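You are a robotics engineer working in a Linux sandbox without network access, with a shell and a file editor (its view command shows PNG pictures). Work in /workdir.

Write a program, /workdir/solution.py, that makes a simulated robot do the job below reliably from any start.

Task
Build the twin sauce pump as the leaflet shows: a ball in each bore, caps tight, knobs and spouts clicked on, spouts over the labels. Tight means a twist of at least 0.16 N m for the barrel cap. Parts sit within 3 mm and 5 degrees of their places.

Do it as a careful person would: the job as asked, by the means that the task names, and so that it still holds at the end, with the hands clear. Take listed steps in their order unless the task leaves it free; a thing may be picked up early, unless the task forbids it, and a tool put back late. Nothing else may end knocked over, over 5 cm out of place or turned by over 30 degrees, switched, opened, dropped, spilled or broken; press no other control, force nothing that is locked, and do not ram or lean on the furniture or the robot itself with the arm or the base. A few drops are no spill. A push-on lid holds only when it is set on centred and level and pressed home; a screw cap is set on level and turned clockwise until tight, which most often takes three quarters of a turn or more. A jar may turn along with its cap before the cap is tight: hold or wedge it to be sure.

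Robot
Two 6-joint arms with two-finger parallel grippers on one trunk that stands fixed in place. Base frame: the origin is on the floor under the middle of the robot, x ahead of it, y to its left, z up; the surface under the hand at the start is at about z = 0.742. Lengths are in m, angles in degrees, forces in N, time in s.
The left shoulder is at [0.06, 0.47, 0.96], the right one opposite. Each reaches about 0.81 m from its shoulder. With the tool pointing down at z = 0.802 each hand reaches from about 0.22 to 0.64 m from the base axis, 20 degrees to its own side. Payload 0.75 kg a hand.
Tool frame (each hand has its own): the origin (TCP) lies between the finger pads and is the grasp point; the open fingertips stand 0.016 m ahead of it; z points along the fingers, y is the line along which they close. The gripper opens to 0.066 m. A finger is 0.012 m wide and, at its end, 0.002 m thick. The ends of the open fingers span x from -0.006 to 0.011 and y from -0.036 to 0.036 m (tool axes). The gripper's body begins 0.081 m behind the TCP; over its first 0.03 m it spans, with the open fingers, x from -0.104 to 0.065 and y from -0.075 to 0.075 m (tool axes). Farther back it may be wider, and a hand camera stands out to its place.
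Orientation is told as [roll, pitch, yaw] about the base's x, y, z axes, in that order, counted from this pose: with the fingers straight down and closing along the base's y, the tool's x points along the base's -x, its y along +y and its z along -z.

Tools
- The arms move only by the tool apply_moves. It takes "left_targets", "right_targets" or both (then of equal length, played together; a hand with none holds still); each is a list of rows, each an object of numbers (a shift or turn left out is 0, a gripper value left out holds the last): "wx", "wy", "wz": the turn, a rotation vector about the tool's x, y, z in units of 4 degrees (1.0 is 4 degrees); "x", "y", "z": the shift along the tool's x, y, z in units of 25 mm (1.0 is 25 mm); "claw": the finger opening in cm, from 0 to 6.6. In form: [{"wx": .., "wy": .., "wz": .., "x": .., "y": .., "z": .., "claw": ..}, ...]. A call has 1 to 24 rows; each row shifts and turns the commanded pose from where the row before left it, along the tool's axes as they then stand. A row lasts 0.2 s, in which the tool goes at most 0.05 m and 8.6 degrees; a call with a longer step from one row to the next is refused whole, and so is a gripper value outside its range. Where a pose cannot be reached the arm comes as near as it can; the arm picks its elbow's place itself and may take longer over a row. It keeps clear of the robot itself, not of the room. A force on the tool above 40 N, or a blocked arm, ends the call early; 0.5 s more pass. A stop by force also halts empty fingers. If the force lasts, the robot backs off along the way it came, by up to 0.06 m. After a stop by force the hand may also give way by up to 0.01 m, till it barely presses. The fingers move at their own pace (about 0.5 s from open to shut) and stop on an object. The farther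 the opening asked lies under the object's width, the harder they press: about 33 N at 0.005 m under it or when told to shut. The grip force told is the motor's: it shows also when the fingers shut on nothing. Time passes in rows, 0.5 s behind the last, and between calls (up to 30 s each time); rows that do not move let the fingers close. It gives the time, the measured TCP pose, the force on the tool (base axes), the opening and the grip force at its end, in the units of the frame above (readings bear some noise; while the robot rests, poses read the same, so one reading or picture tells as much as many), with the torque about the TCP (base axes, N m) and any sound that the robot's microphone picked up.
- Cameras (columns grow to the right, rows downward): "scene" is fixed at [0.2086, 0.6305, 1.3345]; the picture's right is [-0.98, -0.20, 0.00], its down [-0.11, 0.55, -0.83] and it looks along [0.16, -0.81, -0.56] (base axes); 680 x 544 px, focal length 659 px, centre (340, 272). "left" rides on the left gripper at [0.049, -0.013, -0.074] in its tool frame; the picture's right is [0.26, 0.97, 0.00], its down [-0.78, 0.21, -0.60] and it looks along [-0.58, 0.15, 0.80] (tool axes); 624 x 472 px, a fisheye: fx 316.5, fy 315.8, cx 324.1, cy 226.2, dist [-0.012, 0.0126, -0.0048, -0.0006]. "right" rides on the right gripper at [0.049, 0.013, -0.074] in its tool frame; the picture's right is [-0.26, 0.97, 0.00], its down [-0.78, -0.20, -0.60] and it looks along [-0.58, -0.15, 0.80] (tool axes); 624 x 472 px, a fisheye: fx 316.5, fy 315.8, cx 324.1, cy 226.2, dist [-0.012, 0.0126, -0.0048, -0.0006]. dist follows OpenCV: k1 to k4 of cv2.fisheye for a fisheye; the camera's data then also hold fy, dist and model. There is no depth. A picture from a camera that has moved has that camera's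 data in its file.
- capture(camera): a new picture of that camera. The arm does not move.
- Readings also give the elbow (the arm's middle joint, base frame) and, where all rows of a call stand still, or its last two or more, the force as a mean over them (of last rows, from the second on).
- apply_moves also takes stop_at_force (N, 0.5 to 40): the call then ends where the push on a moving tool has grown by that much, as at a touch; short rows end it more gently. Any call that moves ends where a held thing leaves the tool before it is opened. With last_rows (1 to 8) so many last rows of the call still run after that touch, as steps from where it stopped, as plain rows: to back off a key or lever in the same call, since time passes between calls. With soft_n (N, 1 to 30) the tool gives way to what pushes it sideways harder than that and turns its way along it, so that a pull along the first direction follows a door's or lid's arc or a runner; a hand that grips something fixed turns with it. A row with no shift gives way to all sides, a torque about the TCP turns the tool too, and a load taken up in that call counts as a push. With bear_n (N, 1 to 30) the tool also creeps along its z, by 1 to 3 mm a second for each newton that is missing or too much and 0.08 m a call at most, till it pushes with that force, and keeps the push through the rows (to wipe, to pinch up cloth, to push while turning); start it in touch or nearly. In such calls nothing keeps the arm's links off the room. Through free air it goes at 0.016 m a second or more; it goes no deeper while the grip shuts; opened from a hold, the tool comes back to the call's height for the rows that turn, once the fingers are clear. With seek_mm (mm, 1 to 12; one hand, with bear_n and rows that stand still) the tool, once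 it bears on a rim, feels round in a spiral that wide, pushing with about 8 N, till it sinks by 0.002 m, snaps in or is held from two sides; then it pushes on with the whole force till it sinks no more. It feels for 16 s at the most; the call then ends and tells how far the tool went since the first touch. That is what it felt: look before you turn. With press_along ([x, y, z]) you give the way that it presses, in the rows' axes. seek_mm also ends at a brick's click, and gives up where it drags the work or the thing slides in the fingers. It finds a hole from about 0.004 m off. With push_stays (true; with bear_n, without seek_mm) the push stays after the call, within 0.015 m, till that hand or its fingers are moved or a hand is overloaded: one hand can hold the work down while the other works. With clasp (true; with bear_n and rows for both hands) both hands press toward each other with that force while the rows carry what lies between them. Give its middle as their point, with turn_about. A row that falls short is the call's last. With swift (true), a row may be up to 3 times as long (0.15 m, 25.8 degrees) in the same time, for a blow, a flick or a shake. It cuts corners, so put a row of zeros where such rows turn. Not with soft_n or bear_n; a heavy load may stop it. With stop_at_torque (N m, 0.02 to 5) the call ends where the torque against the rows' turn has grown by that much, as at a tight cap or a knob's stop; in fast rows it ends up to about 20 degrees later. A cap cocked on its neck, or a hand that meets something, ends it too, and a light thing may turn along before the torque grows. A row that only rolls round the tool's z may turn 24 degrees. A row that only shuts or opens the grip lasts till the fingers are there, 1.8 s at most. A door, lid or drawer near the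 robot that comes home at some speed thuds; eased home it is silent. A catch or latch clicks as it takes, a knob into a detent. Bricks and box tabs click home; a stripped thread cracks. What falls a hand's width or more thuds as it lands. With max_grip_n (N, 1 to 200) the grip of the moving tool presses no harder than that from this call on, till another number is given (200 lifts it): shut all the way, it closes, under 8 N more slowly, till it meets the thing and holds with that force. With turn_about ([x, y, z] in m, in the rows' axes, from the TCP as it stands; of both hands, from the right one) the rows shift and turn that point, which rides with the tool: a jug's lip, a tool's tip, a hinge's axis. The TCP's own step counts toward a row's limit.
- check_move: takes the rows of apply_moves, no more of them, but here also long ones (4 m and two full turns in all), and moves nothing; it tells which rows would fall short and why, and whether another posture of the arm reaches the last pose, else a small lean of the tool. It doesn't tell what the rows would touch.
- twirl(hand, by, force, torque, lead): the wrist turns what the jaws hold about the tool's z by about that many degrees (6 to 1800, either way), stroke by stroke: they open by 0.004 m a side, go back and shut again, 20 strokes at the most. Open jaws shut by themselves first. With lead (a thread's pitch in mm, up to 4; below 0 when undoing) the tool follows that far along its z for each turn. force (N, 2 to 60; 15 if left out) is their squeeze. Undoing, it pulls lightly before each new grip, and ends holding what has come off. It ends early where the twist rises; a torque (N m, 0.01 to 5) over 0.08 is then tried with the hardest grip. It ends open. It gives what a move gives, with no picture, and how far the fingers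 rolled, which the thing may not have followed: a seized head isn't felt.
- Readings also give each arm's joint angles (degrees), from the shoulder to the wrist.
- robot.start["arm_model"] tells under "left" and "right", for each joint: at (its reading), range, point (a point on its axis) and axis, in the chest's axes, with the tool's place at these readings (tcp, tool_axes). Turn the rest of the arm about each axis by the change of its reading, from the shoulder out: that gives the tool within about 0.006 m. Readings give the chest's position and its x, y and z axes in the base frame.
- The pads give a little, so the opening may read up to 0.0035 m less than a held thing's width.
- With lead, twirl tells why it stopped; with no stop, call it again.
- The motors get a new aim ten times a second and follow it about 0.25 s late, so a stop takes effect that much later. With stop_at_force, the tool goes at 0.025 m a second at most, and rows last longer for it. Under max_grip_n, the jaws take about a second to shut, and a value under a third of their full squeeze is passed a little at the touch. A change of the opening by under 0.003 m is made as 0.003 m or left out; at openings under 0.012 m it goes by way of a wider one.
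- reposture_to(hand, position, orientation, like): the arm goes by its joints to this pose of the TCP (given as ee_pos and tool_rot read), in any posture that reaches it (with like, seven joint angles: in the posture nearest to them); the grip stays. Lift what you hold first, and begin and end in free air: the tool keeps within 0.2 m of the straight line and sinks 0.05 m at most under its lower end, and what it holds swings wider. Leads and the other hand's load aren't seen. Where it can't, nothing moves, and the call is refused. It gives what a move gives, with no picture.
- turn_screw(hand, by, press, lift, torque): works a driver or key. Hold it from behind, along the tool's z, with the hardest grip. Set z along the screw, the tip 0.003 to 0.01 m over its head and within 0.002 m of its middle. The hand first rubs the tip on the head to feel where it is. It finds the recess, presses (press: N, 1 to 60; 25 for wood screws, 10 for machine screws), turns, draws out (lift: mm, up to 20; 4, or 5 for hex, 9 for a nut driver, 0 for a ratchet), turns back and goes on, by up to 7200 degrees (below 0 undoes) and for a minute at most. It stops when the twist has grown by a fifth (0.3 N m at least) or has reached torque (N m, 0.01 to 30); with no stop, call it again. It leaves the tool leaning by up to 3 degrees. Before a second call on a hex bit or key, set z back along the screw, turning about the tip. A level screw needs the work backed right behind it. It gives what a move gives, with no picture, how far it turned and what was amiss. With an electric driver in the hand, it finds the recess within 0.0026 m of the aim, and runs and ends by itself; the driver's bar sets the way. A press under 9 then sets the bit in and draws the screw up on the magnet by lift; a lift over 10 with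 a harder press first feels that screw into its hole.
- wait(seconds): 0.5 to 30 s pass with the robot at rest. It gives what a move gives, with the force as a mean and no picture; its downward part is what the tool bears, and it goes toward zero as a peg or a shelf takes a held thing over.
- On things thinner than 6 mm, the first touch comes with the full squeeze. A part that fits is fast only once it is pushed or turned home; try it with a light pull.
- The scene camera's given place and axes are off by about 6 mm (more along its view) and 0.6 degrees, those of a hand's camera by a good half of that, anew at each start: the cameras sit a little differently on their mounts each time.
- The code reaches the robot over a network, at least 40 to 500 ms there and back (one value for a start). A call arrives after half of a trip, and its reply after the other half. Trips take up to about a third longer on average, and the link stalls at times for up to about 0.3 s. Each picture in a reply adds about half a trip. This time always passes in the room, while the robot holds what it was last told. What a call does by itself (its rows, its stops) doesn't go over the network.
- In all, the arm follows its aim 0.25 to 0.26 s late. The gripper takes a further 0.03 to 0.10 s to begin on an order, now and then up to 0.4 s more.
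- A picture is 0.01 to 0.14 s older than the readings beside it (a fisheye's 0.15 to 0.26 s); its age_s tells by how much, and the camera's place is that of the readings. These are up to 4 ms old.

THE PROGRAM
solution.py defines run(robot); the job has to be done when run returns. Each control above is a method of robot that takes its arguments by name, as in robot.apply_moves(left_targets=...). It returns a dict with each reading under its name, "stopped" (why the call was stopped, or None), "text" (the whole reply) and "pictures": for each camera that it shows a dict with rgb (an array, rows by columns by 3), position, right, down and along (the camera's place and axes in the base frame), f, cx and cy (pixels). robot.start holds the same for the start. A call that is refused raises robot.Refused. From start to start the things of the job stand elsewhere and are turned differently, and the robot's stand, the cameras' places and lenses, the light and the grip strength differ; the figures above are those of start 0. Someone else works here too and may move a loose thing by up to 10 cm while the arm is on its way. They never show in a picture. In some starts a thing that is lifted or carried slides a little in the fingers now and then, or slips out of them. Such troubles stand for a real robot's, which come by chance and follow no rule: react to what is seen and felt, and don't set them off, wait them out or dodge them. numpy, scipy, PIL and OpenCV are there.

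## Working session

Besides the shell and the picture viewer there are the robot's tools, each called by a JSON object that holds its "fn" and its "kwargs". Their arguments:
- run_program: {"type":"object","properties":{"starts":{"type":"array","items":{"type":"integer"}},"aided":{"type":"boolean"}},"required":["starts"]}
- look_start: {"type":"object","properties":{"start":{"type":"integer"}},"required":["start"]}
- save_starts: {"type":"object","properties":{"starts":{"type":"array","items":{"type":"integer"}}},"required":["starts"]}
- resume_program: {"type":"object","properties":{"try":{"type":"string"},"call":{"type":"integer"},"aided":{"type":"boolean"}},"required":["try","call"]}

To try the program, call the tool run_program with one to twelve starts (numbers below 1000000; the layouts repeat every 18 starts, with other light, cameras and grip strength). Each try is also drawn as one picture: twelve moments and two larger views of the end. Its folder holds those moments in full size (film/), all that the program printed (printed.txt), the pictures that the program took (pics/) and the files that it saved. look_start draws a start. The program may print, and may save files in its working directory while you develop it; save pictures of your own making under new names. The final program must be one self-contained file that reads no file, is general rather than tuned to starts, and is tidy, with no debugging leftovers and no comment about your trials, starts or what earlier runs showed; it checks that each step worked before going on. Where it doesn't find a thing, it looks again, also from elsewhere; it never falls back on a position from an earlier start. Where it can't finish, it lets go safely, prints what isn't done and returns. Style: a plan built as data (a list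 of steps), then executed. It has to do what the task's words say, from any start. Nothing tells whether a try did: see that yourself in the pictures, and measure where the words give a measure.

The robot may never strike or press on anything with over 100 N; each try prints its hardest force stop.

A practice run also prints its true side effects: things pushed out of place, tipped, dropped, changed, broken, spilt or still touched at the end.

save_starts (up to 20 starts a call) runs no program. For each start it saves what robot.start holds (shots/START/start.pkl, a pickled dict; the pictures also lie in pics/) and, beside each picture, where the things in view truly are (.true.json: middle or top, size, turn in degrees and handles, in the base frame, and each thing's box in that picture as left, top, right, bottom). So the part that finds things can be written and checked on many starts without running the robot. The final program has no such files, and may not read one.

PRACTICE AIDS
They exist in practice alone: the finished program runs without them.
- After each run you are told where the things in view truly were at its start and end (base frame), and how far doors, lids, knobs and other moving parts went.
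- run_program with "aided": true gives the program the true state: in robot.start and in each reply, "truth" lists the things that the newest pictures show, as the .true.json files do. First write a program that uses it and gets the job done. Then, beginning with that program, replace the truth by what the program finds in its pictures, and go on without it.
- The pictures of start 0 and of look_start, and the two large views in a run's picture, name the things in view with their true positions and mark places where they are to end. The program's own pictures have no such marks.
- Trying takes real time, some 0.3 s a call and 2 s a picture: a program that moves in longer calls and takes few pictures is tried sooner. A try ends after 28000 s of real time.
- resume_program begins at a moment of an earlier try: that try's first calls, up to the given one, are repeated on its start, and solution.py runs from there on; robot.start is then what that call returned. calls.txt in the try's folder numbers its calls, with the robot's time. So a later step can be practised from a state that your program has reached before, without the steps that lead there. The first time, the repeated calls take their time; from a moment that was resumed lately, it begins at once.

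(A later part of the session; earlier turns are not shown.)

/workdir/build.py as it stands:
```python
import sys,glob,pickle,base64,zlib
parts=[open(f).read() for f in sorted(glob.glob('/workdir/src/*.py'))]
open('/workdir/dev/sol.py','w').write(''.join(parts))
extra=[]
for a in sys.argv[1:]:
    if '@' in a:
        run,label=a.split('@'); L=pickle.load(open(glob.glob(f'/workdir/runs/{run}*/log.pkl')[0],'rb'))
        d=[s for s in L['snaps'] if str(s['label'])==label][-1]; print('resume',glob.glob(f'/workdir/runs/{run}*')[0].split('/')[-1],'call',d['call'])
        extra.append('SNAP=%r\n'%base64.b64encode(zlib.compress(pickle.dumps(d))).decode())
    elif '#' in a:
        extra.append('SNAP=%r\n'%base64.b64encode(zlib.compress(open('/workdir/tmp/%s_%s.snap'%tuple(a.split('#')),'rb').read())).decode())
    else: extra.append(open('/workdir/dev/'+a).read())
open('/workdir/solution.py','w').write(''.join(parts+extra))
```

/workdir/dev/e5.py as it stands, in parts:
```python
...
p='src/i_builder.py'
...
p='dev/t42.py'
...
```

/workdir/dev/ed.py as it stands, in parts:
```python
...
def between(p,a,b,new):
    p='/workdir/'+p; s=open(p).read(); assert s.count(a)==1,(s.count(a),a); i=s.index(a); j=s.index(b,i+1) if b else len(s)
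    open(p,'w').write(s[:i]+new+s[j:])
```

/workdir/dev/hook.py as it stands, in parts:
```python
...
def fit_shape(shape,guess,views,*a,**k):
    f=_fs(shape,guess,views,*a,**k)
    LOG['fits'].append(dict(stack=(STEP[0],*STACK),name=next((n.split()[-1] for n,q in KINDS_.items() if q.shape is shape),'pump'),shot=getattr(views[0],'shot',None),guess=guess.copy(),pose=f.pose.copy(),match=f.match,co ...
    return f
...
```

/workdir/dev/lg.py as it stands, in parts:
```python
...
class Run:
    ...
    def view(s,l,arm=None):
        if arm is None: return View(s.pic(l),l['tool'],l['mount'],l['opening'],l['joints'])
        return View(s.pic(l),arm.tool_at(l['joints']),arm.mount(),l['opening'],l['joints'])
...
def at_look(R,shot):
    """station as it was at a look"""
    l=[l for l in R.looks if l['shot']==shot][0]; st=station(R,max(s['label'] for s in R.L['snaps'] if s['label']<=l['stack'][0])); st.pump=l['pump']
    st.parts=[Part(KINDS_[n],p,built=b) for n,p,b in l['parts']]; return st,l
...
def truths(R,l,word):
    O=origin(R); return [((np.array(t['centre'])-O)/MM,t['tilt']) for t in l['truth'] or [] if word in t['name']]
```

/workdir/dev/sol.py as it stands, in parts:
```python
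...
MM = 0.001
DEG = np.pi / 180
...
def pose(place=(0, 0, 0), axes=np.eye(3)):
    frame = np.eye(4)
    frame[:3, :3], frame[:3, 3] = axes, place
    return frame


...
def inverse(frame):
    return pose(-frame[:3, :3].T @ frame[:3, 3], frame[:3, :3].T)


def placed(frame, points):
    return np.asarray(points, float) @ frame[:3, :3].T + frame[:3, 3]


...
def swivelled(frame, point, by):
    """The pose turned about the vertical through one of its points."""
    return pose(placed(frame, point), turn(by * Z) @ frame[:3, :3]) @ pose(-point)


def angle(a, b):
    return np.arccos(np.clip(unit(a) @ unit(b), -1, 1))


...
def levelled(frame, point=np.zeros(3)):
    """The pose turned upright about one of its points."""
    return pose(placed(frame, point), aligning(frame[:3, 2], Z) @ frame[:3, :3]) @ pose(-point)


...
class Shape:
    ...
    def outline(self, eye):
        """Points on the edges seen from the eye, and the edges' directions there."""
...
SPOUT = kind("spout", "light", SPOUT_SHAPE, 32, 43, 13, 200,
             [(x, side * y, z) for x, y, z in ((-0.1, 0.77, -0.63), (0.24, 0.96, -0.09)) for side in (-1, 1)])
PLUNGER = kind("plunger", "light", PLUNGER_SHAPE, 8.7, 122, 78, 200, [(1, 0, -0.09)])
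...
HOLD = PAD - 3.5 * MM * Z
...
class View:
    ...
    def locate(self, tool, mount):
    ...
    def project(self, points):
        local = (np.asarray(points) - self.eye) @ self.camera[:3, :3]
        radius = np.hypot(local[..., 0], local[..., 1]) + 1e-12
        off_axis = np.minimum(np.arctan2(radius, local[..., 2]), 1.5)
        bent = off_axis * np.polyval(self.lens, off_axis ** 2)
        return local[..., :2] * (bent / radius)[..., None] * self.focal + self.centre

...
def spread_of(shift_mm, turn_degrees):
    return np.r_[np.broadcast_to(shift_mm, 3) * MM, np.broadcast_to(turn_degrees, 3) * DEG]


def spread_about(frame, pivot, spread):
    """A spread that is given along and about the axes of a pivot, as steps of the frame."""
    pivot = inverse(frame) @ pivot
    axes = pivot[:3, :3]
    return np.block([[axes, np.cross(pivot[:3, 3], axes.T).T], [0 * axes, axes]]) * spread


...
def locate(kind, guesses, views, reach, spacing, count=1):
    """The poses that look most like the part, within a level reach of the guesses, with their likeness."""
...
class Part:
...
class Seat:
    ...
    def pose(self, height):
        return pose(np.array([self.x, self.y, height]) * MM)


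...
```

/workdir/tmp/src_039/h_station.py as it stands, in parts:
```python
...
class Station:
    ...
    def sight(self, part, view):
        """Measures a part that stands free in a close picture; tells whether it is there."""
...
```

```bash
cd /workdir/dev && cat hook.py drop.py lg.py b1.py s3.py ed.py lint.py; ls ../runs | tail -30; df -h /workdir | tail -1
```

```text
# ======================= dev only =======================
import pickle, time, base64, zlib, copy, functools, traceback
np.set_printoptions(precision=1, suppress=True, linewidth=200)
LOG=dict(calls=[],looks=[],notes=[],snaps=[],fits=[],first=0)
LASTEXC=[None]; SNAP=None; STOP=None; STACK=[]; STEP=[0]; B=[None]
def ncall(): return LOG['first']+len(LOG['calls'])
class Rec:
    def __init__(s,r):
        s.r=r; s.start=r.start; s.Refused=r.Refused; s.shots=0
        if SNAP:
            s.snap=pickle.loads(zlib.decompress(base64.b64decode(SNAP))); s.start=s.snap['start']; LOG['first']=s.snap['call']
        LOG['start']={**s.start,'pictures':{h:{k:v for k,v in p.items() if k!='rgb'} for h,p in s.start['pictures'].items()}}
    def __getattr__(s,n):
        f=getattr(s.r,n)
        def g(**kw):
            out=f(**kw)
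            d={k:v for k,v in out.items() if k not in('pictures','text') and (k!='truth' or n=='capture')}; d['stack']=(STEP[0],*STACK)
            if out['stopped'] or out.get('heard') or 'out of reach' in out['text']: d['text']=out['text']
            if out.get('heard') and out['heard']!='snap': print('   HEARD',ncall()+1,out['heard'],STACK)
            if n=='capture':
                s.shots+=1; d['cam']={k:v for k,v in out['pictures'][kw['camera']].items() if k!='rgb'}; d['shot']=s.shots
            LOG['calls'].append((n,kw,d)); return out
        return g
_look=Arm.look
def _logged(self):
    v=_look(self); st=B[0].station
    LOG['looks'].append(dict(tag='cal' if 'calibrate' in STACK else STACK[-2] if STACK[-1]=='measure' else STACK[-1],stack=(STEP[0],*STACK),hand=self.name,call=ncall(),shot=self.robot.shots,joints=self.joints.copy(),tool=v.tool.copy(),mount=self.mount(),opening=self.opening,cam=LOG['calls'][-1][2]['cam'],
        load=None if self.load is None else self.load.copy(),truth=LOG['calls'][-1][2].get('truth'),pump=st.pump.copy(),parts=[(p.kind.name,p.pose.copy(),p.built) for p in st.parts],held=st.parts.index(B[0].held) if B[0].held in st.parts else None))
    v.shot=self.robot.shots
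    return v
Arm.look=_logged
def note(*a,**k): LOG['notes'].append((ncall(),a,k))
def traced(cls,name):
    f=getattr(cls,name)
    @functools.wraps(f)
    def g(*a,**k):
        STACK.append(name)
        try: return f(*a,**k)
        except Trouble: raise
        except Exception: LASTEXC[0]=traceback.format_exc()[-900:]; raise
        finally: STACK.pop()
    setattr(cls,name,g)
for cls in (Builder,Station):
    for name,f in list(vars(cls).items()):
        if callable(f) and not isinstance(f,(staticmethod,classmethod)) and name[0]!='_' and name not in('room','others','loose','site','column','inspect'): traced(cls,name)
for name in('rise','lower','approach','swivel','bear','jaws'): traced(Arm,name)
PLAN=[(t,getattr(Builder,a.__name__),s) for t,a,s in PLAN]
KINDS_={k.name:k for k in [BALL,SPOUT,PLUNGER,SPRING,KNOB,*CAPS.values(),*COLLARS.values()]}
_fs=fit_shape
def fit_shape(shape,guess,views,*a,**k):
    f=_fs(shape,guess,views,*a,**k)
    LOG['fits'].append(dict(stack=(STEP[0],*STACK),name=next((n.split()[-1] for n,q in KINDS_.items() if q.shape is shape),'pump'),shot=getattr(views[0],'shot',None),guess=guess.copy(),pose=f.pose.copy(),match=f.match,count=f.count))
    return f
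def state(b):
    st=b.station; skip=('robot','reply','first_picture','sightings','fingers')
    def conv(v):
        if isinstance(v,Part): return ('P',st.parts.index(v)) if v in st.parts else None
        if isinstance(v,Seat): return ('S',SEATS.index(v))
        if isinstance(v,Arm): return ('A',st.arms.index(v))
        if isinstance(v,dict): return {conv(k):conv(x) for k,x in v.items()}
        if isinstance(v,set): return {conv(x) for x in v}
        if isinstance(v,list): return [conv(x) for x in v]
        return copy.deepcopy(v)
    return dict(label=STEP[0],call=ncall(),start=LOG['start'],arms=[{k:copy.deepcopy(v) for k,v in vars(a).items() if k not in skip} for a in st.arms],
        parts=[{**copy.deepcopy({k:v for k,v in vars(p).items() if k!='kind'}),'kind':p.kind.name} for p in st.parts],
        station={k:conv(v) for k,v in vars(st).items() if k not in('arms','parts')},builder={k:conv(v) for k,v in vars(b).items() if k not in('arms','station')})
def restore(b,d):
    st=b.station
    for a,s in zip(st.arms,d['arms']): vars(a).update(s); a.sightings=[None]*9
    st.parts=[Part(**{**p,'kind':KINDS_[p['kind']]}) for p in d['parts']]
    def conv(v):
        if isinstance(v,tuple) and len(v)==2 and isinstance(v[0],str) and v[0] in'PSA': return {'P':st.parts,'S':SEATS,'A':st.arms}[v[0]][v[1]]
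        if isinstance(v,dict): return {conv(k):conv(x) for k,x in v.items()}
        if isinstance(v,set): return {conv(x) for x in v}
        if isinstance(v,list): return [conv(x) for x in v]
        return v
    vars(st).update({k:conv(v) for k,v in d['station'].items()}); vars(b).update({k:conv(v) for k,v in d['builder'].items()})
_B=Builder
def Builder(robot):
    b=B[0]=_B(robot)
    if SNAP: restore(b,robot.snap)
    return b
_ct=carry_through
def carry_through(builder,step):
    robot=builder.arms[0].robot; k=STEP[0]=PLAN.index(step)
    if (SNAP and k<robot.snap['label']) or (STOP and k>=STOP): return True
    if k: LOG['snaps'].append(state(builder))
    ok=_ct(builder,step)
    if k==0: [note('errors',a.name,a.errors.copy()) for a in builder.arms]
    return ok
_rec=_B.recover
def _recover(self,*a):
    if LASTEXC[0]: print(LASTEXC[0]); LASTEXC[0]=None
    print('   at step',STEP[0],'call',ncall(),'shot',self.arms[0].robot.shots,LOG['calls'][-1][2]['stack'][1:]); return _rec(self,*a)
_B.recover=_recover
_run=run
def run(robot):
    robot=Rec(robot); t0=time.time()
    try: _run(robot)
    finally:
        print('calls',ncall(),'pics',robot.shots,'t %.0f'%LOG['calls'][-1][2].get('time_s',0),'cpu %.0f'%time.process_time(),'real %.0f'%(time.time()-t0))
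        pickle.dump(LOG,open('log.pkl','wb'))

# ---- dev: lets parts fall now and then ----
DROP=dict(p=0.3,carry=0.2,kinds=None,armed=None,rng=None,count={},most=2)
_shut=_B.shut
def _shut2(self,arm,part):
    _shut(self,arm,part); D=DROP
    if D['rng'] is None:
        p=LOG['start']['left_ee_pos']; D['rng']=np.random.default_rng(int(abs(p[0])*1e4)*10007+int(abs(p[1])*1e4))
        if np.allclose(p,SPARE,atol=2e-4): D['p']=0
    D['armed']=None; name=part.kind.name.split()[-1]
    p=D['p'].get(name,0) if isinstance(D['p'],dict) else D['p']
    if 'take' in STACK and D['rng'].random()<p and D['count'].get(STEP[0],0)<D['most']:
        D['armed']='go' if D['rng'].random()<D['carry'] and name!='ball' else 'rise'
_B.shut=_shut2
_send=Arm.send
def _send2(self,path,opening=None,rest=2,**o):
    D=DROP; b=B[0]
    if D['armed'] and b.held is not None and len(path)>=3 and STACK and STACK[-1]==D['armed']:
        k=int(D['rng'].integers(2,len(path)+1)); how=D['armed']; D['armed']=None; D['count'][STEP[0]]=D['count'].get(STEP[0],0)+1
        _send(self,path[:k],rest=1); where=placed(self.tool@self.load,0*Z)
        _send(self,[],opening=min(self.opening+8*MM,WIDEST),rest=3); _send(self,[],opening=0,rest=4)
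        self.aim,self.wish=self.read,self.joints; self.bias,self.lead,self.force=np.zeros(6),np.zeros(6),0
        print('   DROP',b.held.kind.name,how,where/MM,'call',ncall()); note('drop',b.held.kind.name,how,where)
        raise Trouble('dropped')
    return _send(self,path,opening,rest,**o)
Arm.send=_send2
SPARE=[0.3775, 0.3119, 1.0315]
from sol import *
import pickle,glob,ut,time
np.set_printoptions(precision=1,suppress=True,linewidth=220)
class FR: pass
class Run:
    def __init__(s,name):
        s.dir=sorted(glob.glob(f'/workdir/runs/{name}*' if name[-1]!='/' else f'/workdir/runs/{name[:-1]}'))[0]; s.L=pickle.load(open(s.dir+'/log.pkl','rb'))
        s.files=sorted([f for f in glob.glob(s.dir+'/pics/*.png')],key=lambda f:int(f.split('/')[-1].split('_')[0]))
        s.files=s.files[len(s.files)-sum(c[0]=='capture' for c in s.L['calls']):]
        s.looks=s.L['looks']; s.calls=s.L['calls']; s.notes=s.L['notes']
    def arm(s,h):
        r=FR(); r.start=s.L.get('start0',s.L['start']); a=Arm(r,h)
        for n,x,k in s.notes:
            if x[0]=='errors' and x[1]==h: a.errors=x[2]
        return a
    def pic(s,l): return {**l['cam'],'rgb':cv2.imread(s.files[l['shot']-1])[:,:,::-1].copy()}
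    def view(s,l,arm=None):
        if arm is None: return View(s.pic(l),l['tool'],l['mount'],l['opening'],l['joints'])
        return View(s.pic(l),arm.tool_at(l['joints']),arm.mount(),l['opening'],l['joints'])
def bgr(v,g=0.75): return np.ascontiguousarray((255*(v.rgb[:,:,::-1]/255.)**g).astype(np.uint8))
def crop(v,centre,half,out=400,shapes=(),g=0.75):
    c=v.project(centre); s=out/2/(half*316/np.linalg.norm(centre-v.eye))
    M=np.array([[s,0,out/2-s*c[0]],[0,s,out/2-s*c[1]]]); im=cv2.warpAffine(bgr(v,g),M,(out,out),flags=cv2.INTER_CUBIC)
    for sh,fr in shapes:
        p,_=sh.outline(placed(inverse(fr),v.eye)); px=v.project(placed(fr,p)); ok=v.shows(px)
        for q,o in zip(px*s+M[:,2],ok): cv2.circle(im,(int(round(q[0]*4)),int(round(q[1]*4))),4,(0,255,0) if o else (255,128,0),-1,cv2.LINE_AA,2)
    return im
def rows_to(frame,rows):
    out=[]
    for r in rows:
        frame=frame@nudge(np.array([r.get(k,0)*0.025 for k in 'xyz']+[r.get(k,0)*4*DEG for k in('wx','wy','wz')])); out.append(frame)
    return out
def trace(R,h):
    a=R.arm(h); aim=a.aim; out=[]
    for i,(n,kw,d) in enumerate(R.calls):
        if h+'_targets' in kw:
            fr=rows_to(aim,kw[h+'_targets']); aim=fr[-1]; a.note(d)
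            out.append((i,a.solve(aim),a.joints.copy(),d,len(fr)))
            if d['stopped']: aim=a.read
    return out
def arms007(name):
    R=Run(name); E=pickle.load(open('/workdir/dev/E007.pkl','rb')); A={}
    for h in('left','right'): A[h]=R.arm(h); A[h].errors=E[name,h]
    return R,A
def groups(name,tag):
    R,A=arms007(name); G={}
    for l in R.looks:
        if l['tag']==tag: G.setdefault(tuple(l['truth'][1]),(l['truth'][0],[]))[1].append(R.view(l,A[l['hand']]))
    return [(np.array(c),t,vs) for c,(t,vs) in G.items()]
def mosaic(vs,z=0,xr=(-0.3,0.32),yr=(-0.42,0.42),res=0.001,grid=0.05):
    xs=np.arange(xr[1],xr[0],-res); ys=np.arange(yr[1],yr[0],-res); P=np.stack(np.meshgrid(xs,ys,[z],indexing='ij'),-1)[:,:,0]
    best=np.zeros(P.shape[:2]); im=np.zeros(P.shape,np.uint8)
    for v in vs:
        px=v.project(P); d=np.linalg.norm(P-v.eye,axis=2); q=v.shows(px)*(v.eye[2]/d)**3/d
        c=cv2.remap(bgr(v),px[...,0].astype(np.float32),px[...,1].astype(np.float32),cv2.INTER_CUBIC); im[q>best]=c[q>best]; best=np.maximum(best,q)
    for x in np.arange(np.ceil(xr[0]/grid)*grid,xr[1],grid):
        for y in np.arange(np.ceil(yr[0]/grid)*grid,yr[1],grid): cv2.drawMarker(im,(int(round((yr[1]-y)/res)),int(round((xr[1]-x)/res))),(0,255,0),0,5)
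        cv2.putText(im,'%d'%round(x*1000),(0,int((xr[1]-x)/res)),0,0.4,(0,255,0),1)
    for y in np.arange(np.ceil(yr[0]/grid)*grid,yr[1],grid): cv2.putText(im,'%d'%round(y*1000),(int((yr[1]-y)/res)-12,im.shape[0]-4),0,0.4,(0,255,0),1)
    return im
KINDS_={k.name:k for k in [BALL,SPOUT,PLUNGER,SPRING,KNOB,*CAPS.values(),*COLLARS.values()]}
def station(R,label):
    d=[s for s in R.L['snaps'] if str(s['label'])==str(label)][-1]; r=FR(); r.start=d['start']; st=Station(r)
    for a,s in zip(st.arms,d['arms']): vars(a).update(s); a.sightings=[None]*9
    vars(st).update({k:v for k,v in d.get('station',{}).items() if k in('leaflet','pump')}); st.parts=[Part(**{**p,'kind':KINDS_[p['kind']]}) for p in d['parts']]; return st
import lay
SURVEYS={**{k:'010_start%d'%k for k in(0,3,5)},**{k:'027_start%d'%k for k in(1,2,4,6,7,8,9,12,13,14,15,16)}}
def survey(k):
    name=SURVEYS[k]; R=Run(name+'/'); A={h:R.arm(h) for h in('left','right')}
    vs=[R.view(l,A[l['hand']]) for l in R.looks if l['tag']=='cal']; O,T=lay.layout(k)
    return R,A,vs,[(t['name'],np.array(t['centre'])-O,t) for t in T]
def at_look(R,shot):
    """station as it was at a look"""
    l=[l for l in R.looks if l['shot']==shot][0]; st=station(R,max(s['label'] for s in R.L['snaps'] if s['label']<=l['stack'][0])); st.pump=l['pump']
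    st.parts=[Part(KINDS_[n],p,built=b) for n,p,b in l['parts']]; return st,l
def origin(R):
    T=[t for l in R.looks[:30] for t in (l['truth'] or []) if t['name']=='plunger']; P={round(t['centre'][1],2):t['centre'] for t in T}; P=np.array(list(P.values()))
    return np.array([P[:,0].mean()-0.12,(P[:,1].max()+P[:,1].min())/2,0.742])
def truths(R,l,word):
    O=origin(R); return [((np.array(t['centre'])-O)/MM,t['tilt']) for t in l['truth'] or [] if word in t['name']]
# close looks: share and likeness of true parts
from lg import *
import sys,sol
out=[]
_fs=sol.fit_shape
for d in sorted(sum([glob.glob('/workdir/runs/%s*/log.pkl'%r) for r in sys.argv[2:]],[])):
    name=d.split('/')[-2]; R=Run(name+'/')
    for l in R.looks:
        F=[f for f in R.L['fits'] if f['shot']==l['shot'] and f['name']!='pump']
        if not F or not (l['stack'][-1]=='take' or l['stack'][-2:]==('seek','peer')): continue
        word=F[0]['name']; f=F[-1] if angle(F[-1]['pose'][:3,2],Z)<2*DEG else max(F,key=lambda f:f['match'])
        st,_=at_look(R,l['shot']); part=min([p for p in st.parts if word in p.kind.name and not p.built],key=lambda p:np.linalg.norm(p.middle-placed(f['pose'],p.kind.shape.middle))); k=part.kind
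        v=R.view(l); mid=placed(f['pose'],k.shape.middle)/MM
        T=truths(R,l,word); err,tilt=min([(np.linalg.norm((p-mid)[:2]),t) for p,t in T],default=(99,0))
        share=f['match']*min(1,f['count']/(0.5*len(k.shape.outline(placed(inverse(f['pose']),v.eye))[0])))
        like=likeness(k,f['pose'],np.zeros((1,3)),v)[0]
        out.append(dict(run=name,shot=l['shot'],word=word,err=err,tilt=tilt,ftilt=angle(f['pose'][:3,2],Z)/DEG,share=share,like=like,gap=(f['pose']-k.grounded(f['pose']))[2,3]/MM,how=l['stack'][-1]))
pickle.dump(out,open('../tmp/b1_%s.pkl'%sys.argv[1],'wb'))
# per-call trace: python3 s3.py run a b
from lg import *
import sys
R=Run(sys.argv[1]+'/'); a,b=map(int,sys.argv[2:4]); first=R.L['first']
def arm(h):
    r=FR(); r.start=R.L['start']; A=Arm(r,h); A.errors=R.L['snaps'][-1]['arms'][h=='right']['errors']
    if first: A.aim=R.L['snaps'][0]['arms'][h=='right']['aim']
    return A
A={h:arm(h) for h in('left','right')}; load={}
for i,(n,kw,d) in enumerate(R.calls):
    c=first+i+1
    for l in R.looks:
        if l['call']==c: load[l['hand']]=l['load']
    for h in A:
        if h+'_targets' in kw:
            q=A[h]; q.aim=rows_to(q.aim,kw[h+'_targets'])[-1]; q.note(d); J=q.solve(q.aim); T=q.tool; C=q.tool_at(J)
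            if d['stopped']: q.aim=q.read
            if a<=c<=b: print(c,h[0],'.'.join(d['stack'][-2:]),'r%d'%len(kw[h+'_targets']),'hold',placed(T,HOLD)/MM,'cmd-',(placed(C,HOLD)-placed(T,HOLD))/MM,'dq',(J-q.joints)/DEG,'op %.1f'%(q.opening/MM),'F',np.array(d[h+'_ft_force']).round().astype(int),d.get('heard') or '',(d['stopped'] or '')[:60],('q',q.joints/DEG) if len(sys.argv)>4 else '')
def edit(p,*pairs):
    p='/workdir/'+p; s=open(p).read()
    for a,b in zip(pairs[::2],pairs[1::2]):
        assert s.count(a)==1,(s.count(a),a)
        s=s.replace(a,b)
    open(p,'w').write(s)
def between(p,a,b,new):
    p='/workdir/'+p; s=open(p).read(); assert s.count(a)==1,(s.count(a),a); i=s.index(a); j=s.index(b,i+1) if b else len(s)
    open(p,'w').write(s[:i]+new+s[j:])
import ast,re,collections
src=open('/workdir/solution.py').read(); tree=ast.parse(src)
words=collections.Counter(re.findall(r'[A-Za-z_][A-Za-z_0-9]*',src))
defs=set()
for n in ast.walk(tree):
    if isinstance(n,(ast.FunctionDef,ast.ClassDef)): defs.add(n.name)
    if isinstance(n,ast.Attribute) and isinstance(n.ctx,ast.Store): defs.add(n.attr)
    if isinstance(n,ast.alias): defs.add(n.asname or n.name)
for n in tree.body:
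    if isinstance(n,ast.Assign):
        for t in ast.walk(n):
            if isinstance(t,ast.Name) and isinstance(t.ctx,ast.Store): defs.add(t.id)
print('once:',[d for d in defs if words[d]<2])
for f in ast.walk(tree):
    if isinstance(f,ast.FunctionDef):
        st={x.id for x in ast.walk(f) if isinstance(x,ast.Name) and isinstance(x.ctx,ast.Store)}|{a.arg for a in f.args.args}
        ld={x.id for x in ast.walk(f) if isinstance(x,ast.Name) and isinstance(x.ctx,ast.Load)}
        u=st-ld-{'_','self','cls'}
        if u: print(f.name,'unused',u)
print('longest line',max(map(len,src.splitlines())),'lines',len(src.splitlines()))
print([l for l in src.splitlines() if re.search(r'truth|trial|start \d|debug|TODO|open\(|pickle|run \d',l)])
038_start8
039_start18
039_start19
039_start20
039_start21
039_start22
039_start23
039_start26
039_start28
039_start29
039_start34
039_start35
040_start100
040_start101
040_start102
040_start103
040_start104
040_start105
040_start106
040_start107
040_start108
040_start109
040_start113
042_start113
042_start200
042_start205
042_start207
042_start210
042_start214
042_start216
/dev/vda        252G  6.3G   75G   8% /
```

```bash
cd /workdir/dev && python3 s3.py 042_start113 536 600 2>&1 | cut -c1-200
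```

```text
536 l stroke.swivel r5 hold [26.9 52.6 82.3] cmd- [  3.6  12.3 -19.9] dq [ 0.9  1.3  1.3  0.8 -1.6  0.5] op 45.1 F [-16   8  18]   
537 l stroke.swivel r5 hold [26.6 51.6 79.2] cmd- [  7.9  14.8 -19. ] dq [ 1.4  1.3  1.   0.6 -1.7  0.8] op 44.9 F [-19  10  19]   
538 l stroke.swivel r4 hold [26.3 50.7 76.2] cmd- [ 11.4  17.  -19.9] dq [ 1.7  1.2  1.3  0.8 -2.4  1. ] op 44.9 F [-24  14  21]   
539 l tighten.bear r5 hold [32.6 49.5 76.7] cmd- [6.2 1.6 4. ] dq [ 0.5 -0.9  1.1 -0.4 -1.9  0.2] op 44.7 F [-7  3  0]   
540 l tighten.jaws r4 hold [38.1 53.  77. ] cmd- [ 0.6 -2.   3.6] dq [-0.1 -0.9  1.1 -0.4 -1.4  0.1] op 61.7 F [-5  3  0]   
541 l screw_on.tighten r22 hold [ 37.7  48.  107.2] cmd- [-1.6 -2.7 -0.3] dq [-0.3 -0.   0.1  0.2 -0.3 -0.9] op 61.7 F [-11  11   0]   
543 l grasp.jaws r4 hold [ 37.9  47.9 107.1] cmd- [-1.8 -2.6 -0.2] dq [-0.3 -0.   0.1  0.1 -0.2 -0.6] op 57.6 F [-6  6  1]   
544 l grasp.approach r2 hold [ 43.5  49.1 107.8] cmd- [-0.9 -1.1 -1. ] dq [-0.1 -0.1  0.5  0.1 -0.5 -0.6] op 57.6 F [-12  13   0]   
545 l approach.lower r2 hold [ 43.2  49.4 103.4] cmd- [-2.1  0.3 -4.2] dq [-0.1  0.   0.8  0.1 -0.5 -0.6] op 57.6 F [-3  3  2]   
546 l grasp.lower r3 hold [36.3 52.2 91.8] cmd- [-2.   0.2 -3.7] dq [-0.1  0.   0.7  0.2 -0.5 -0.6] op 57.6 F [-5  6  3]   
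547 l grasp.lower r2 hold [35.3 53.  86.7] cmd- [-2.9  0.1 -4. ] dq [-0.2  0.   0.7  0.1 -0.3 -0.3] op 57.6 F [-4  4  2]   
548 l shut.jaws r4 hold [35.2 53.2 86.7] cmd- [-2.8 -0.1 -4. ] dq [-0.2 -0.1  1.   0.1 -0.7 -0.4] op 44.9 F [-10  10   2]   
549 l stroke.bear r5 hold [35.1 53.1 86. ] cmd- [-17.3   1.1 -24.3] dq [-0.6  1.3  1.8 -1.3  0.3 -1. ] op 44.9 F [ 2  2 13]   
550 l stroke.swivel r3 hold [35.1 52.9 86. ] cmd- [-13.9  -0.6 -10.2] dq [-0.7 -0.2  2.  -0.9  0.1 -0.3] op 44.9 F [ 18 -15   6]   
551 l stroke.swivel r5 hold [34.7 52.9 86. ] cmd- [-12.6   2.   -9.7] dq [-0.5 -0.3  2.2 -0.5  0.   0.1] op 44.9 F [ 19 -17   4]   
552 l stroke.swivel r5 hold [32.4 53.2 85.3] cmd- [-9.   4.3 -8.8] dq [-0.2 -0.1  1.7 -0.2  0.2 -1.1] op 44.0 F [ 16 -14   5]   
553 l stroke.swivel r4 hold [32.7 53.5 85. ] cmd- [-6.   6.3 -8.7] dq [ 0.2 -0.1  1.7 -0.1 -0.2  0.9] op 44.0 F [ 13 -12   5]   
554 l stroke.swivel r5 hold [32.6 53.9 84.2] cmd- [ -3.3   8.5 -19.3] dq [ 0.4  1.3  1.2  0.2 -0.6  0.8] op 43.9 F [-9  4 14]   
555 l stroke.swivel r5 hold [32.9 54.  83.7] cmd- [  0.2  10.2 -20. ] dq [ 0.6  1.5  0.8  0.7 -0.7  0.1] op 43.9 F [-12   7  14]   
556 l stroke.swivel r5 hold [33.1 53.9 83.4] cmd- [  3.8  12.  -20.9] dq [ 1.   1.7  0.6  0.7 -1.   1.2] op 43.9 F [-16   9  19]   
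557 l stroke.swivel r5 hold [33.4 53.8 82.7] cmd- [  7.4  13.1 -21.6] dq [ 1.2  1.8  0.7  0.8 -1.7  0.9] op 43.9 F [-21  11  20]   
558 l stroke.swivel r4 hold [33.4 53.5 82.6] cmd- [  8.9  14.  -22.8] dq [ 1.4  1.6  1.2  0.7 -2.4  1. ] op 43.9 F [-24  14  21]   
559 l tighten.bear r5 hold [38.1 52.7 83.1] cmd- [ 5.1 -1.9  4.3] dq [ 0.3 -0.7  0.7 -0.7 -1.8 -0.1] op 43.7 F [-21  14   0]   
560 l tighten.jaws r4 hold [42.7 53.4 84. ] cmd- [ 0.5 -2.6  3.4] dq [-0.1 -0.7  0.9 -0.3 -1.2 -0.1] op 61.7 F [-7  4  0]   
561 l screw_on.tighten r22 hold [ 41.6  47.9 106.6] cmd- [-1.4 -2.3 -1.1] dq [-0.4  0.1  0.   0.4 -0.1 -0.9] op 61.7 F [-12  11   0]   
563 l grasp.jaws r4 hold [ 41.7  48.3 106.8] cmd- [-1.4 -2.7 -1.3] dq [-0.3 -0.1  0.6  0.3 -0.8 -0.6] op 57.6 F [-11  11  -1]   
564 l grasp.approach r2 hold [ 46.9  48.9 107. ] cmd- [-0.4 -1.6 -1.6] dq [-0.2  0.1  0.2  0.2 -0.4 -0.6] op 57.6 F [-12  11   0]   
565 l approach.lower r2 hold [ 46.7  48.6 102.4] cmd- [-1.7  0.4 -4.7] dq [-0.2  0.2  0.5  0.4 -0.3 -0.7] op 57.6 F [ 2 -2  3]   
566 l grasp.lower r3 hold [41.8 52.4 91.6] cmd- [-2.6 -0.2 -4.7] dq [-0.2  0.   0.8 -0.  -0.6 -0.3] op 57.6 F [-1  0  4]   
567 l grasp.lower r2 hold [40.1 53.2 85.2] cmd- [-3.2 -0.4 -4.2] dq [-0.2 -0.   0.8 -0.1 -0.5 -0.6] op 57.6 F [-5  3  3]   
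568 l shut.jaws r4 hold [38.6 52.9 84.6] cmd- [-1.7 -0.1 -3.6] dq [-0.2 -0.1  0.9  0.2 -0.8 -0.9] op 44.5 F [ 0 -1  5]   
569 l stroke.bear r5 hold [38.4 52.7 83.7] cmd- [-16.2   0.9 -24.4] dq [-0.6  1.3  1.8 -1.3  0.  -1. ] op 44.5 F [10 -7 16]   
570 l stroke.swivel r3 hold [38.3 52.6 83.7] cmd- [-12.6  -0.8 -10.5] dq [-0.6 -0.2  2.1 -0.9 -0.4 -0.4] op 44.5 F [ 17 -14   7]   
571 l stroke.swivel r5 hold [38.4 52.5 83.7] cmd- [-11.8   2.   -9.9] dq [-0.4 -0.2  2.1 -0.6 -0.1  0.3] op 44.5 F [ 16 -14   5]   
572 l stroke.swivel r5 hold [37.8 52.8 83.4] cmd- [-9.9  4.3 -9.4] dq [-0.3 -0.2  1.9 -0.   0.1 -0.1] op 44.5 F [ 17 -15   4]   
573 l stroke.swivel r5 hold [37.4 53.  83.1] cmd- [-8.1  6.4 -9.3] dq [-0.  -0.2  1.9  0.1  0.1  0.9] op 44.5 F [ 16 -13   3]   
574 l stroke.swivel r5 hold [36.2 54.4 82.6] cmd- [ -5.9   7.6 -20.5] dq [0.1 1.4 1.  0.5 0.  0.1] op 44.5 F [-6  4 11]   
575 l stroke.swivel r5 hold [36.5 54.4 82.2] cmd- [ -2.7   8.5 -20.5] dq [ 0.3  1.6  0.8  0.7 -0.3  0.5] op 44.5 F [-9  5 16]   
576 l stroke.swivel r4 hold [36.5 54.3 80.9] cmd- [  1.    9.4 -20. ] dq [ 0.7  1.4  1.2  0.4 -1.3  0.8] op 44.0 F [-15  10  17]   
577 l stroke.swivel r5 hold [36.5 54.  80.5] cmd- [  4.7  10.  -21.4] dq [ 0.8  1.6  0.8  0.9 -1.7  0.9] op 43.9 F [-19  12  20]   
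578 l stroke.swivel r4 hold [36.9 54.  80.1] cmd- [  7.1   9.5 -21.8] dq [ 0.9  1.6  1.1  0.6 -2.5  1.3] op 43.9 F [-25  16  22]   
579 l tighten.bear r5 hold [43.  52.  80.2] cmd- [ 2.  -5.2  6.1] dq [-0.2 -0.7  0.4 -0.5 -1.3 -0. ] op 43.9 F [0 0 1]   
580 l tighten.jaws r4 hold [44.1 49.7 82.3] cmd- [ 0.9 -2.9  4. ] dq [-0.2 -0.8  0.9 -0.1 -1.3 -0.2] op 61.9 F [-9  6  0]   
581 l screw_on.tighten r22 hold [ 42.1  44.8 103.7] cmd- [-1.  -1.7 -0.6] dq [-0.3  0.   0.2  0.4 -0.2 -0.8] op 61.9 F [-5  4  0]   
583 l grasp.jaws r4 hold [ 42.7  44.7 104.8] cmd- [-1.6 -1.6 -1.8] dq [-0.3  0.   0.4  0.4 -0.4 -0.7] op 57.8 F [0 0 3]   
584 l grasp.approach r2 hold [ 48.6  46.6 105.1] cmd- [-0.9 -1.8 -2.2] dq [-0.2  0.2  0.1  0.1 -0.3 -0.5] op 57.8 F [-12  13   0]   
585 l approach.lower r2 hold [ 48.7  46.3 100. ] cmd- [-2.5  0.2 -4.4] dq [-0.2 -0.   0.9  0.3 -0.5 -0.8] op 57.8 F [-5  5  2]   
586 l grasp.lower r3 hold [47.8 47.1 98.9] cmd- [ -5.2   4.2 -13.1] dq [-0.   0.5  1.3  0.1 -0.2 -1. ] op 57.3 F [-1  1  8]   
587 l grasp.lower r3 hold [45.3 51.5 81.1] cmd- [-2.7 -0.2 -4.3] dq [-0.2 -0.1  1.   0.2 -0.7 -0.7] op 57.8 F [ 0 -1  4]   
588 l shut.jaws r4 hold [45.9 52.3 81.2] cmd- [-3.3 -1.  -4.3] dq [-0.3 -0.1  1.   0.  -0.7 -0.7] op 43.5 F [ 1 -2  7]   
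589 l stroke.bear r5 hold [45.8 52.1 80.6] cmd- [-18.    0.1 -24.9] dq [-0.7  1.3  1.9 -1.4  0.3 -1.5] op 43.5 F [ 4  0 12]   
590 l stroke.swivel r3 hold [45.6 51.9 80.7] cmd- [-14.3  -1.6 -10.5] dq [-0.8  0.   1.7 -0.9  0.4 -1. ] op 43.7 F [ 20 -16   5]   
591 l stroke.swivel r5 hold [44.9 52.1 80.4] cmd- [-12.6   0.9  -9.7] dq [-0.6 -0.1  1.7 -0.3  0.5 -0.5] op 43.7 F [ 18 -15   5]   
592 l stroke.swivel r5 hold [44.1 52.  80. ] cmd- [-10.5   3.7  -9.1] dq [-0.3 -0.3  2.1 -0.3 -0.   1. ] op 43.5 F [ 15 -13   3]   
593 l stroke.swivel r5 hold [43.8 51.8 79.9] cmd- [-8.6  6.4 -9.2] dq [-0.1 -0.2  1.9  0.4  0.2  0.6] op 43.5 F [ 15 -14   4]   
594 l stroke.swivel r5 hold [43.  51.8 79. ] cmd- [ -5.6   9.4 -19.8] dq [0.3 1.3 1.1 0.4 0.2 1.3] op 43.5 F [-2  2 12]   
595 l stroke.swivel r5 hold [42.8 51.9 78.4] cmd- [ -1.4  11.9 -20.4] dq [ 0.7  1.4  1.   0.7 -0.3  1.2] op 43.7 F [-9  4 13]   
596 l stroke.swivel r4 hold [42.5 51.9 78. ] cmd- [  3.2  14.1 -21.5] dq [ 1.   1.4  1.4  1.  -1.4  0.7] op 43.7 F [-16   9  18]   
597 l stroke.swivel r5 hold [42.4 51.4 77.7] cmd- [  7.9  16.4 -22.6] dq [ 1.5  1.8  0.8  0.8 -1.5  1.2] op 43.7 F [-21  12  21]   
598 l stroke.swivel r4 hold [47.8 50.9 77.1] cmd- [  6.5  18.  -23.2] dq [ 1.4  1.1  2.1  1.  -2.1  0.7] op 43.7 F [-16   8  18]   
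599 l tighten.bear r5 hold [49.6 50.4 77.4] cmd- [5.6 1.6 4.3] dq [ 0.4 -0.8  0.9 -0.1 -1.6 -0.2] op 43.7 F [ 1 -3  5]   
600 l tighten.jaws r4 hold [55.6 54.2 77.7] cmd- [-0.4 -2.3  4. ] dq [-0.2 -0.9  1.1 -0.  -1.  -0.2] op 61.7 F [-9  6 -1]   
```

```bash
cd /workdir/dev && cp -r ../src ../tmp/src_040 && python3 - <<'EOF'
from ed import *
between('src/h_station.py','    def sight(self, part, view):','    def move_pump','''    def sight(self, part, view):
        """Measures a part that stands free in a close picture; tells whether it is there."""
        kind, shape, others = part.kind, part.kind.shape, self.others(part)
        guesses = [part.pose] + [pose(part.middle * [1, 1, 0]) @ rest for rest in kind.rests if part.tumbled]
        if kind.look == "shiny":        # it mirrors so much that its edges mislead
            (_, frame), = locate(kind, guesses, [view], 14 * MM, 1 * MM)
            guesses = [swivelled(frame, shape.middle, by * DEG) for by in (range(-8, 9, 2) if Part(kind, frame).lying else [0])]
            (merit, frame), = locate(kind, guesses, [view], 1.5 * MM, 0.5 * MM)
            part.pose = frame if merit > 0.5 else part.pose
            return merit > 0.5

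        def share(fit):
            """The match, lessened where much of the outline is hidden."""
            return fit.match * min(1, fit.count / (0.5 * len(shape.outline(placed(inverse(fit.pose), view.eye))[0])))

        if part.tumbled or kind is not PLUNGER:
            guesses = [part.pose] + [frame for _, frame in locate(kind, guesses, [view], 24 * MM, 2 * MM, 10 if part.tumbled else 4)]
        else:
            guesses = [part.pose]
        spread = spread_of((2, 2, 1), (5, 5, 8 if part.tumbled else 0.01))
        fit = max((fit_shape(shape, guess, [view], spread_about(guess, pose(placed(guess, shape.middle)), spread),
                             (8, 6, 4, 3, 2, 2), others) for guess in guesses), key=share)
        if share(fit) < (0.3 if kind is PLUNGER and not part.tumbled else 0.5):
            return False
        part.pose = fit.pose
        if part.tilt < 9 * DEG:
            spread = spread_of((2, 2, 0.5), (0.1, 0.1, 3 if kind is SPOUT else 0.01))
            part.pose = fit_shape(shape, levelled(part.pose, shape.middle), [view], spread, (3, 2, 2), others).pose
        return True

''')
EOF
cd .. && python3 build.py hook.py drop.py && cd dev && cat > b2.py <<'EOF'
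# new sight on logged close looks of one kind: python3 b2.py word runs...
from lg import *
import sys,sol
word=sys.argv[1]; out=[]
_loc=sol.locate; last=[None]
def loc(*a,**k):
    r=_loc(*a,**k); last[0]=r[0]; return r
sol.locate=loc
for d in sorted(sum([glob.glob('/workdir/runs/%s*/log.pkl'%r) for r in sys.argv[2:]],[])):
    name=d.split('/')[-2]; R=Run(name+'/')
    for l in R.looks:
        if not l['truth'] or not (l['stack'][-1]=='take' or l['stack'][-2:]==('seek','peer')): continue
        st,_=at_look(R,l['shot']); v=R.view(l)
        aim=placed(l['tool'],[0,0,0.1]) if l['stack'][-1]=='peer' else placed(l['tool'],HOLD)
        loose=[p for p in st.parts if not p.built]
        if not loose: continue
        if l['stack'][-1]=='peer':
            part=st.parts[-1]
            if part.built or np.linalg.norm(v.project(part.middle)-v.project(aim))>25 or np.linalg.norm(part.middle-v.eye)>0.22: continue
        else: part=min(loose,key=lambda p:np.linalg.norm((p.place-aim)[:2]))
        if word not in part.kind.name: continue
        part.tumbled=part.lying or l['stack'][-1]=='peer'
        F=[f for f in R.L['fits'] if f['shot']==l['shot'] and f['name']!='pump']
        old=placed(F[-1]['pose'],part.kind.shape.middle)/MM if F else np.full(3,np.nan)
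        ok=st.sight(part,v); mid=placed(last[0][1],part.kind.shape.middle)/MM
        T=truths(R,l,word); p,tilt=min(T,key=lambda t:np.linalg.norm((t[0]-mid)[:2]),default=(np.full(3,99.),0))
        print(name,l['shot'],l['stack'][-1],'ok' if ok else 'NO','merit %.2f'%last[0][0],'tilt %.0f/%.0f'%(angle(last[0][1][:3,2],Z)/DEG,tilt),'new',(mid-p)[:2],'old',(old-p)[:2],flush=True)
EOF
time python3 b2.py spring 042 039 038 2>&1 | cut -c1-150
```

```text
039_start18 94 take ok merit 0.98 tilt 0/0 new [-0.5 -1.5] old [-0.3 -0.2]
039_start18 98 take ok merit 0.78 tilt 0/0 new [0.5 0.5] old [-0.5  0.5]
039_start19 83 take ok merit 0.93 tilt 0/0 new [-0.5  0.5] old [-0.8  0.1]
039_start19 87 take ok merit 0.78 tilt 0/0 new [-0.5  0. ] old [-0.1  0.2]
039_start20 93 take ok merit 0.96 tilt 0/0 new [ 0.5 -0.5] old [ 1.3 -2.6]
039_start20 98 peer ok merit 0.94 tilt 0/0 new [ 1. -1.] old [ 1.2 -1.2]
039_start20 99 take ok merit 0.82 tilt 0/0 new [ 0.2 -0.2] old [0.  0.3]
039_start20 103 take ok merit 0.81 tilt 0/0 new [ 0.5 -1. ] old [ 0.3 -1.4]
039_start21 83 take ok merit 0.83 tilt 0/0 new [1. 0.] old [ 0.5 -0.3]
039_start21 87 take ok merit 0.91 tilt 0/0 new [-1.   0.5] old [-0.1 -0.2]
039_start22 87 take ok merit 0.97 tilt 0/0 new [1.5 0. ] old [ 0.9 -0.7]
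039_start22 91 take ok merit 0.86 tilt 0/0 new [2. 0.] old [ 1.1 -0.8]
039_start23 100 take ok merit 0.97 tilt 0/0 new [0.  0.5] old [ 0.  -0.2]
039_start23 104 take ok merit 0.86 tilt 0/7 new [-0.5  2. ] old [-0.5  0. ]
039_start26 86 take ok merit 0.81 tilt 0/0 new [0.5 0.5] old [0.1 0.3]
039_start26 90 take ok merit 0.96 tilt 0/0 new [ 0.  -0.5] old [ 0.6 -1.2]
039_start28 95 take ok merit 0.94 tilt 0/0 new [-0.5  0.5] old [-0.9 -0.6]
039_start28 99 take ok merit 0.72 tilt 0/0 new [1.5 0. ] old [2.7 0.3]
039_start29 93 take ok merit 0.95 tilt 0/0 new [-0.5  0. ] old [-0.  -0.5]
039_start29 98 take ok merit 0.90 tilt 0/0 new [-0.5 -1. ] old [-0.5 -0.7]
039_start34 94 take ok merit 0.93 tilt 0/0 new [0.5 1. ] old [0.7 0.3]
039_start34 98 take ok merit 0.72 tilt 0/0 new [0.  0.5] old [-1.1 -0.2]
039_start35 91 take ok merit 0.79 tilt 0/0 new [0.5 0. ] old [ 0.7 -1. ]
039_start35 95 take ok merit 0.98 tilt 0/0 new [-0.5  0. ] old [-0.1  0.3]
042_start113 99 take ok merit 0.95 tilt 0/0 new [0.  0.5] old [-0.4 -0.1]
042_start113 103 take ok merit 0.89 tilt 0/7 new [0. 2.] old [-0.3 -0.2]
042_start200 104 take ok merit 0.97 tilt 0/0 new [0.  0.5] old [-0.  -0.8]
042_start200 108 take ok merit 0.85 tilt 0/0 new [ 0. -1.] old [0.2 0.5]
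042_start200 114 peer ok merit 0.80 tilt 0/0 new [-0.5  0. ] old [ 0.5 -1.2]
042_start200 115 take ok merit 0.83 tilt 0/0 new [-0.5  0.3] old [-0.1 -0.8]
042_start207 159 take ok merit 0.79 tilt 0/0 new [1. 0.] old [-0.1 -0.6]
042_start207 163 take ok merit 0.84 tilt 0/0 new [ 1. -1.] old [ 0.8 -1.7]
042_start207 169 peer ok merit 0.94 tilt 90/90 new [ 0.  -0.5] old [-0.1 -0.7]
042_start207 170 take ok merit 0.91 tilt 90/90 new [0.4 0.3] old [-0.  -0.8]
042_start207 172 take NO merit 0.00 tilt 93/90 new [-12.5 -72.8] old [nan nan]
042_start207 177 peer ok merit 0.91 tilt 90/90 new [ 1. -1.] old [-0.7 -1.2]
042_start207 178 peer NO merit 0.24 tilt 90/0 new [143.5 252. ] old [nan nan]
042_start207 179 peer NO merit 0.20 tilt 90/90 new [   6.5 -248. ] old [nan nan]
042_start207 195 peer ok merit 0.93 tilt 90/90 new [ 1.  -0.5] old [-0.2 -1.4]
042_start207 196 peer NO merit 0.19 tilt 0/90 new [  30.5 -297.5] old [nan nan]
042_start207 197 peer NO merit 0.29 tilt 90/0 new [117.5 199.5] old [116.2 196.9]
042_start207 203 peer NO merit 0.08 tilt 90/0 new [-204.5 -391.5] old [nan nan]
042_start207 209 peer NO merit 0.34 tilt 90/90 new [ 83.  303.5] old [ 82.7 308.2]
042_start210 123 take ok merit 0.97 tilt 0/0 new [-0.5  0. ] old [ 0.5 -0.6]
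042_start210 129 peer ok merit 0.89 tilt 0/0 new [1.  0.5] old [1.8 0. ]
042_start210 130 take ok merit 0.94 tilt 0/0 new [1.3 0. ] old [ 1.8 -0. ]
042_start210 134 take ok merit 0.86 tilt 0/0 new [-0.5  2. ] old [ 1.5 -1.2]
042_start214 105 take ok merit 0.82 tilt 0/0 new [1.  0.5] old [0.4 0.2]
042_start214 109 take ok merit 0.82 tilt 0/0 new [0.5 1. ] old [2.7 0.5]
042_start214 115 peer ok merit 0.79 tilt 0/0 new [1. 1.] old [-0.6 -0.6]
042_start214 116 take ok merit 0.75 tilt 0/0 new [1.4 0.9] old [4.1 3. ]
042_start214 117 take ok merit 0.70 tilt 0/0 new [-0.4  0. ] old [4.8 3. ]
042_start216 106 take ok merit 0.98 tilt 0/0 new [ 0. -1.] old [0.1 0.1]
042_start216 112 peer ok merit 0.93 tilt 0/0 new [ 1.5 -0.5] old [ 1.3 -0.5]
042_start216 113 take ok merit 0.97 tilt 0/0 new [ 0.8 -0. ] old [ 0.5 -0.2]
042_start216 119 peer ok merit 0.93 tilt 0/0 new [-0.5  1. ] old [0.2 0.1]
042_start216 120 take ok merit 0.99 tilt 0/0 new [-0.3 -0.4] old [-0.1  0.6]
042_start216 124 take ok merit 0.82 tilt 0/0 new [1.5 0.5] old [-1.1  1. ]
real	0m10.890s
user	0m10.647s
sys	0m0.322s
```

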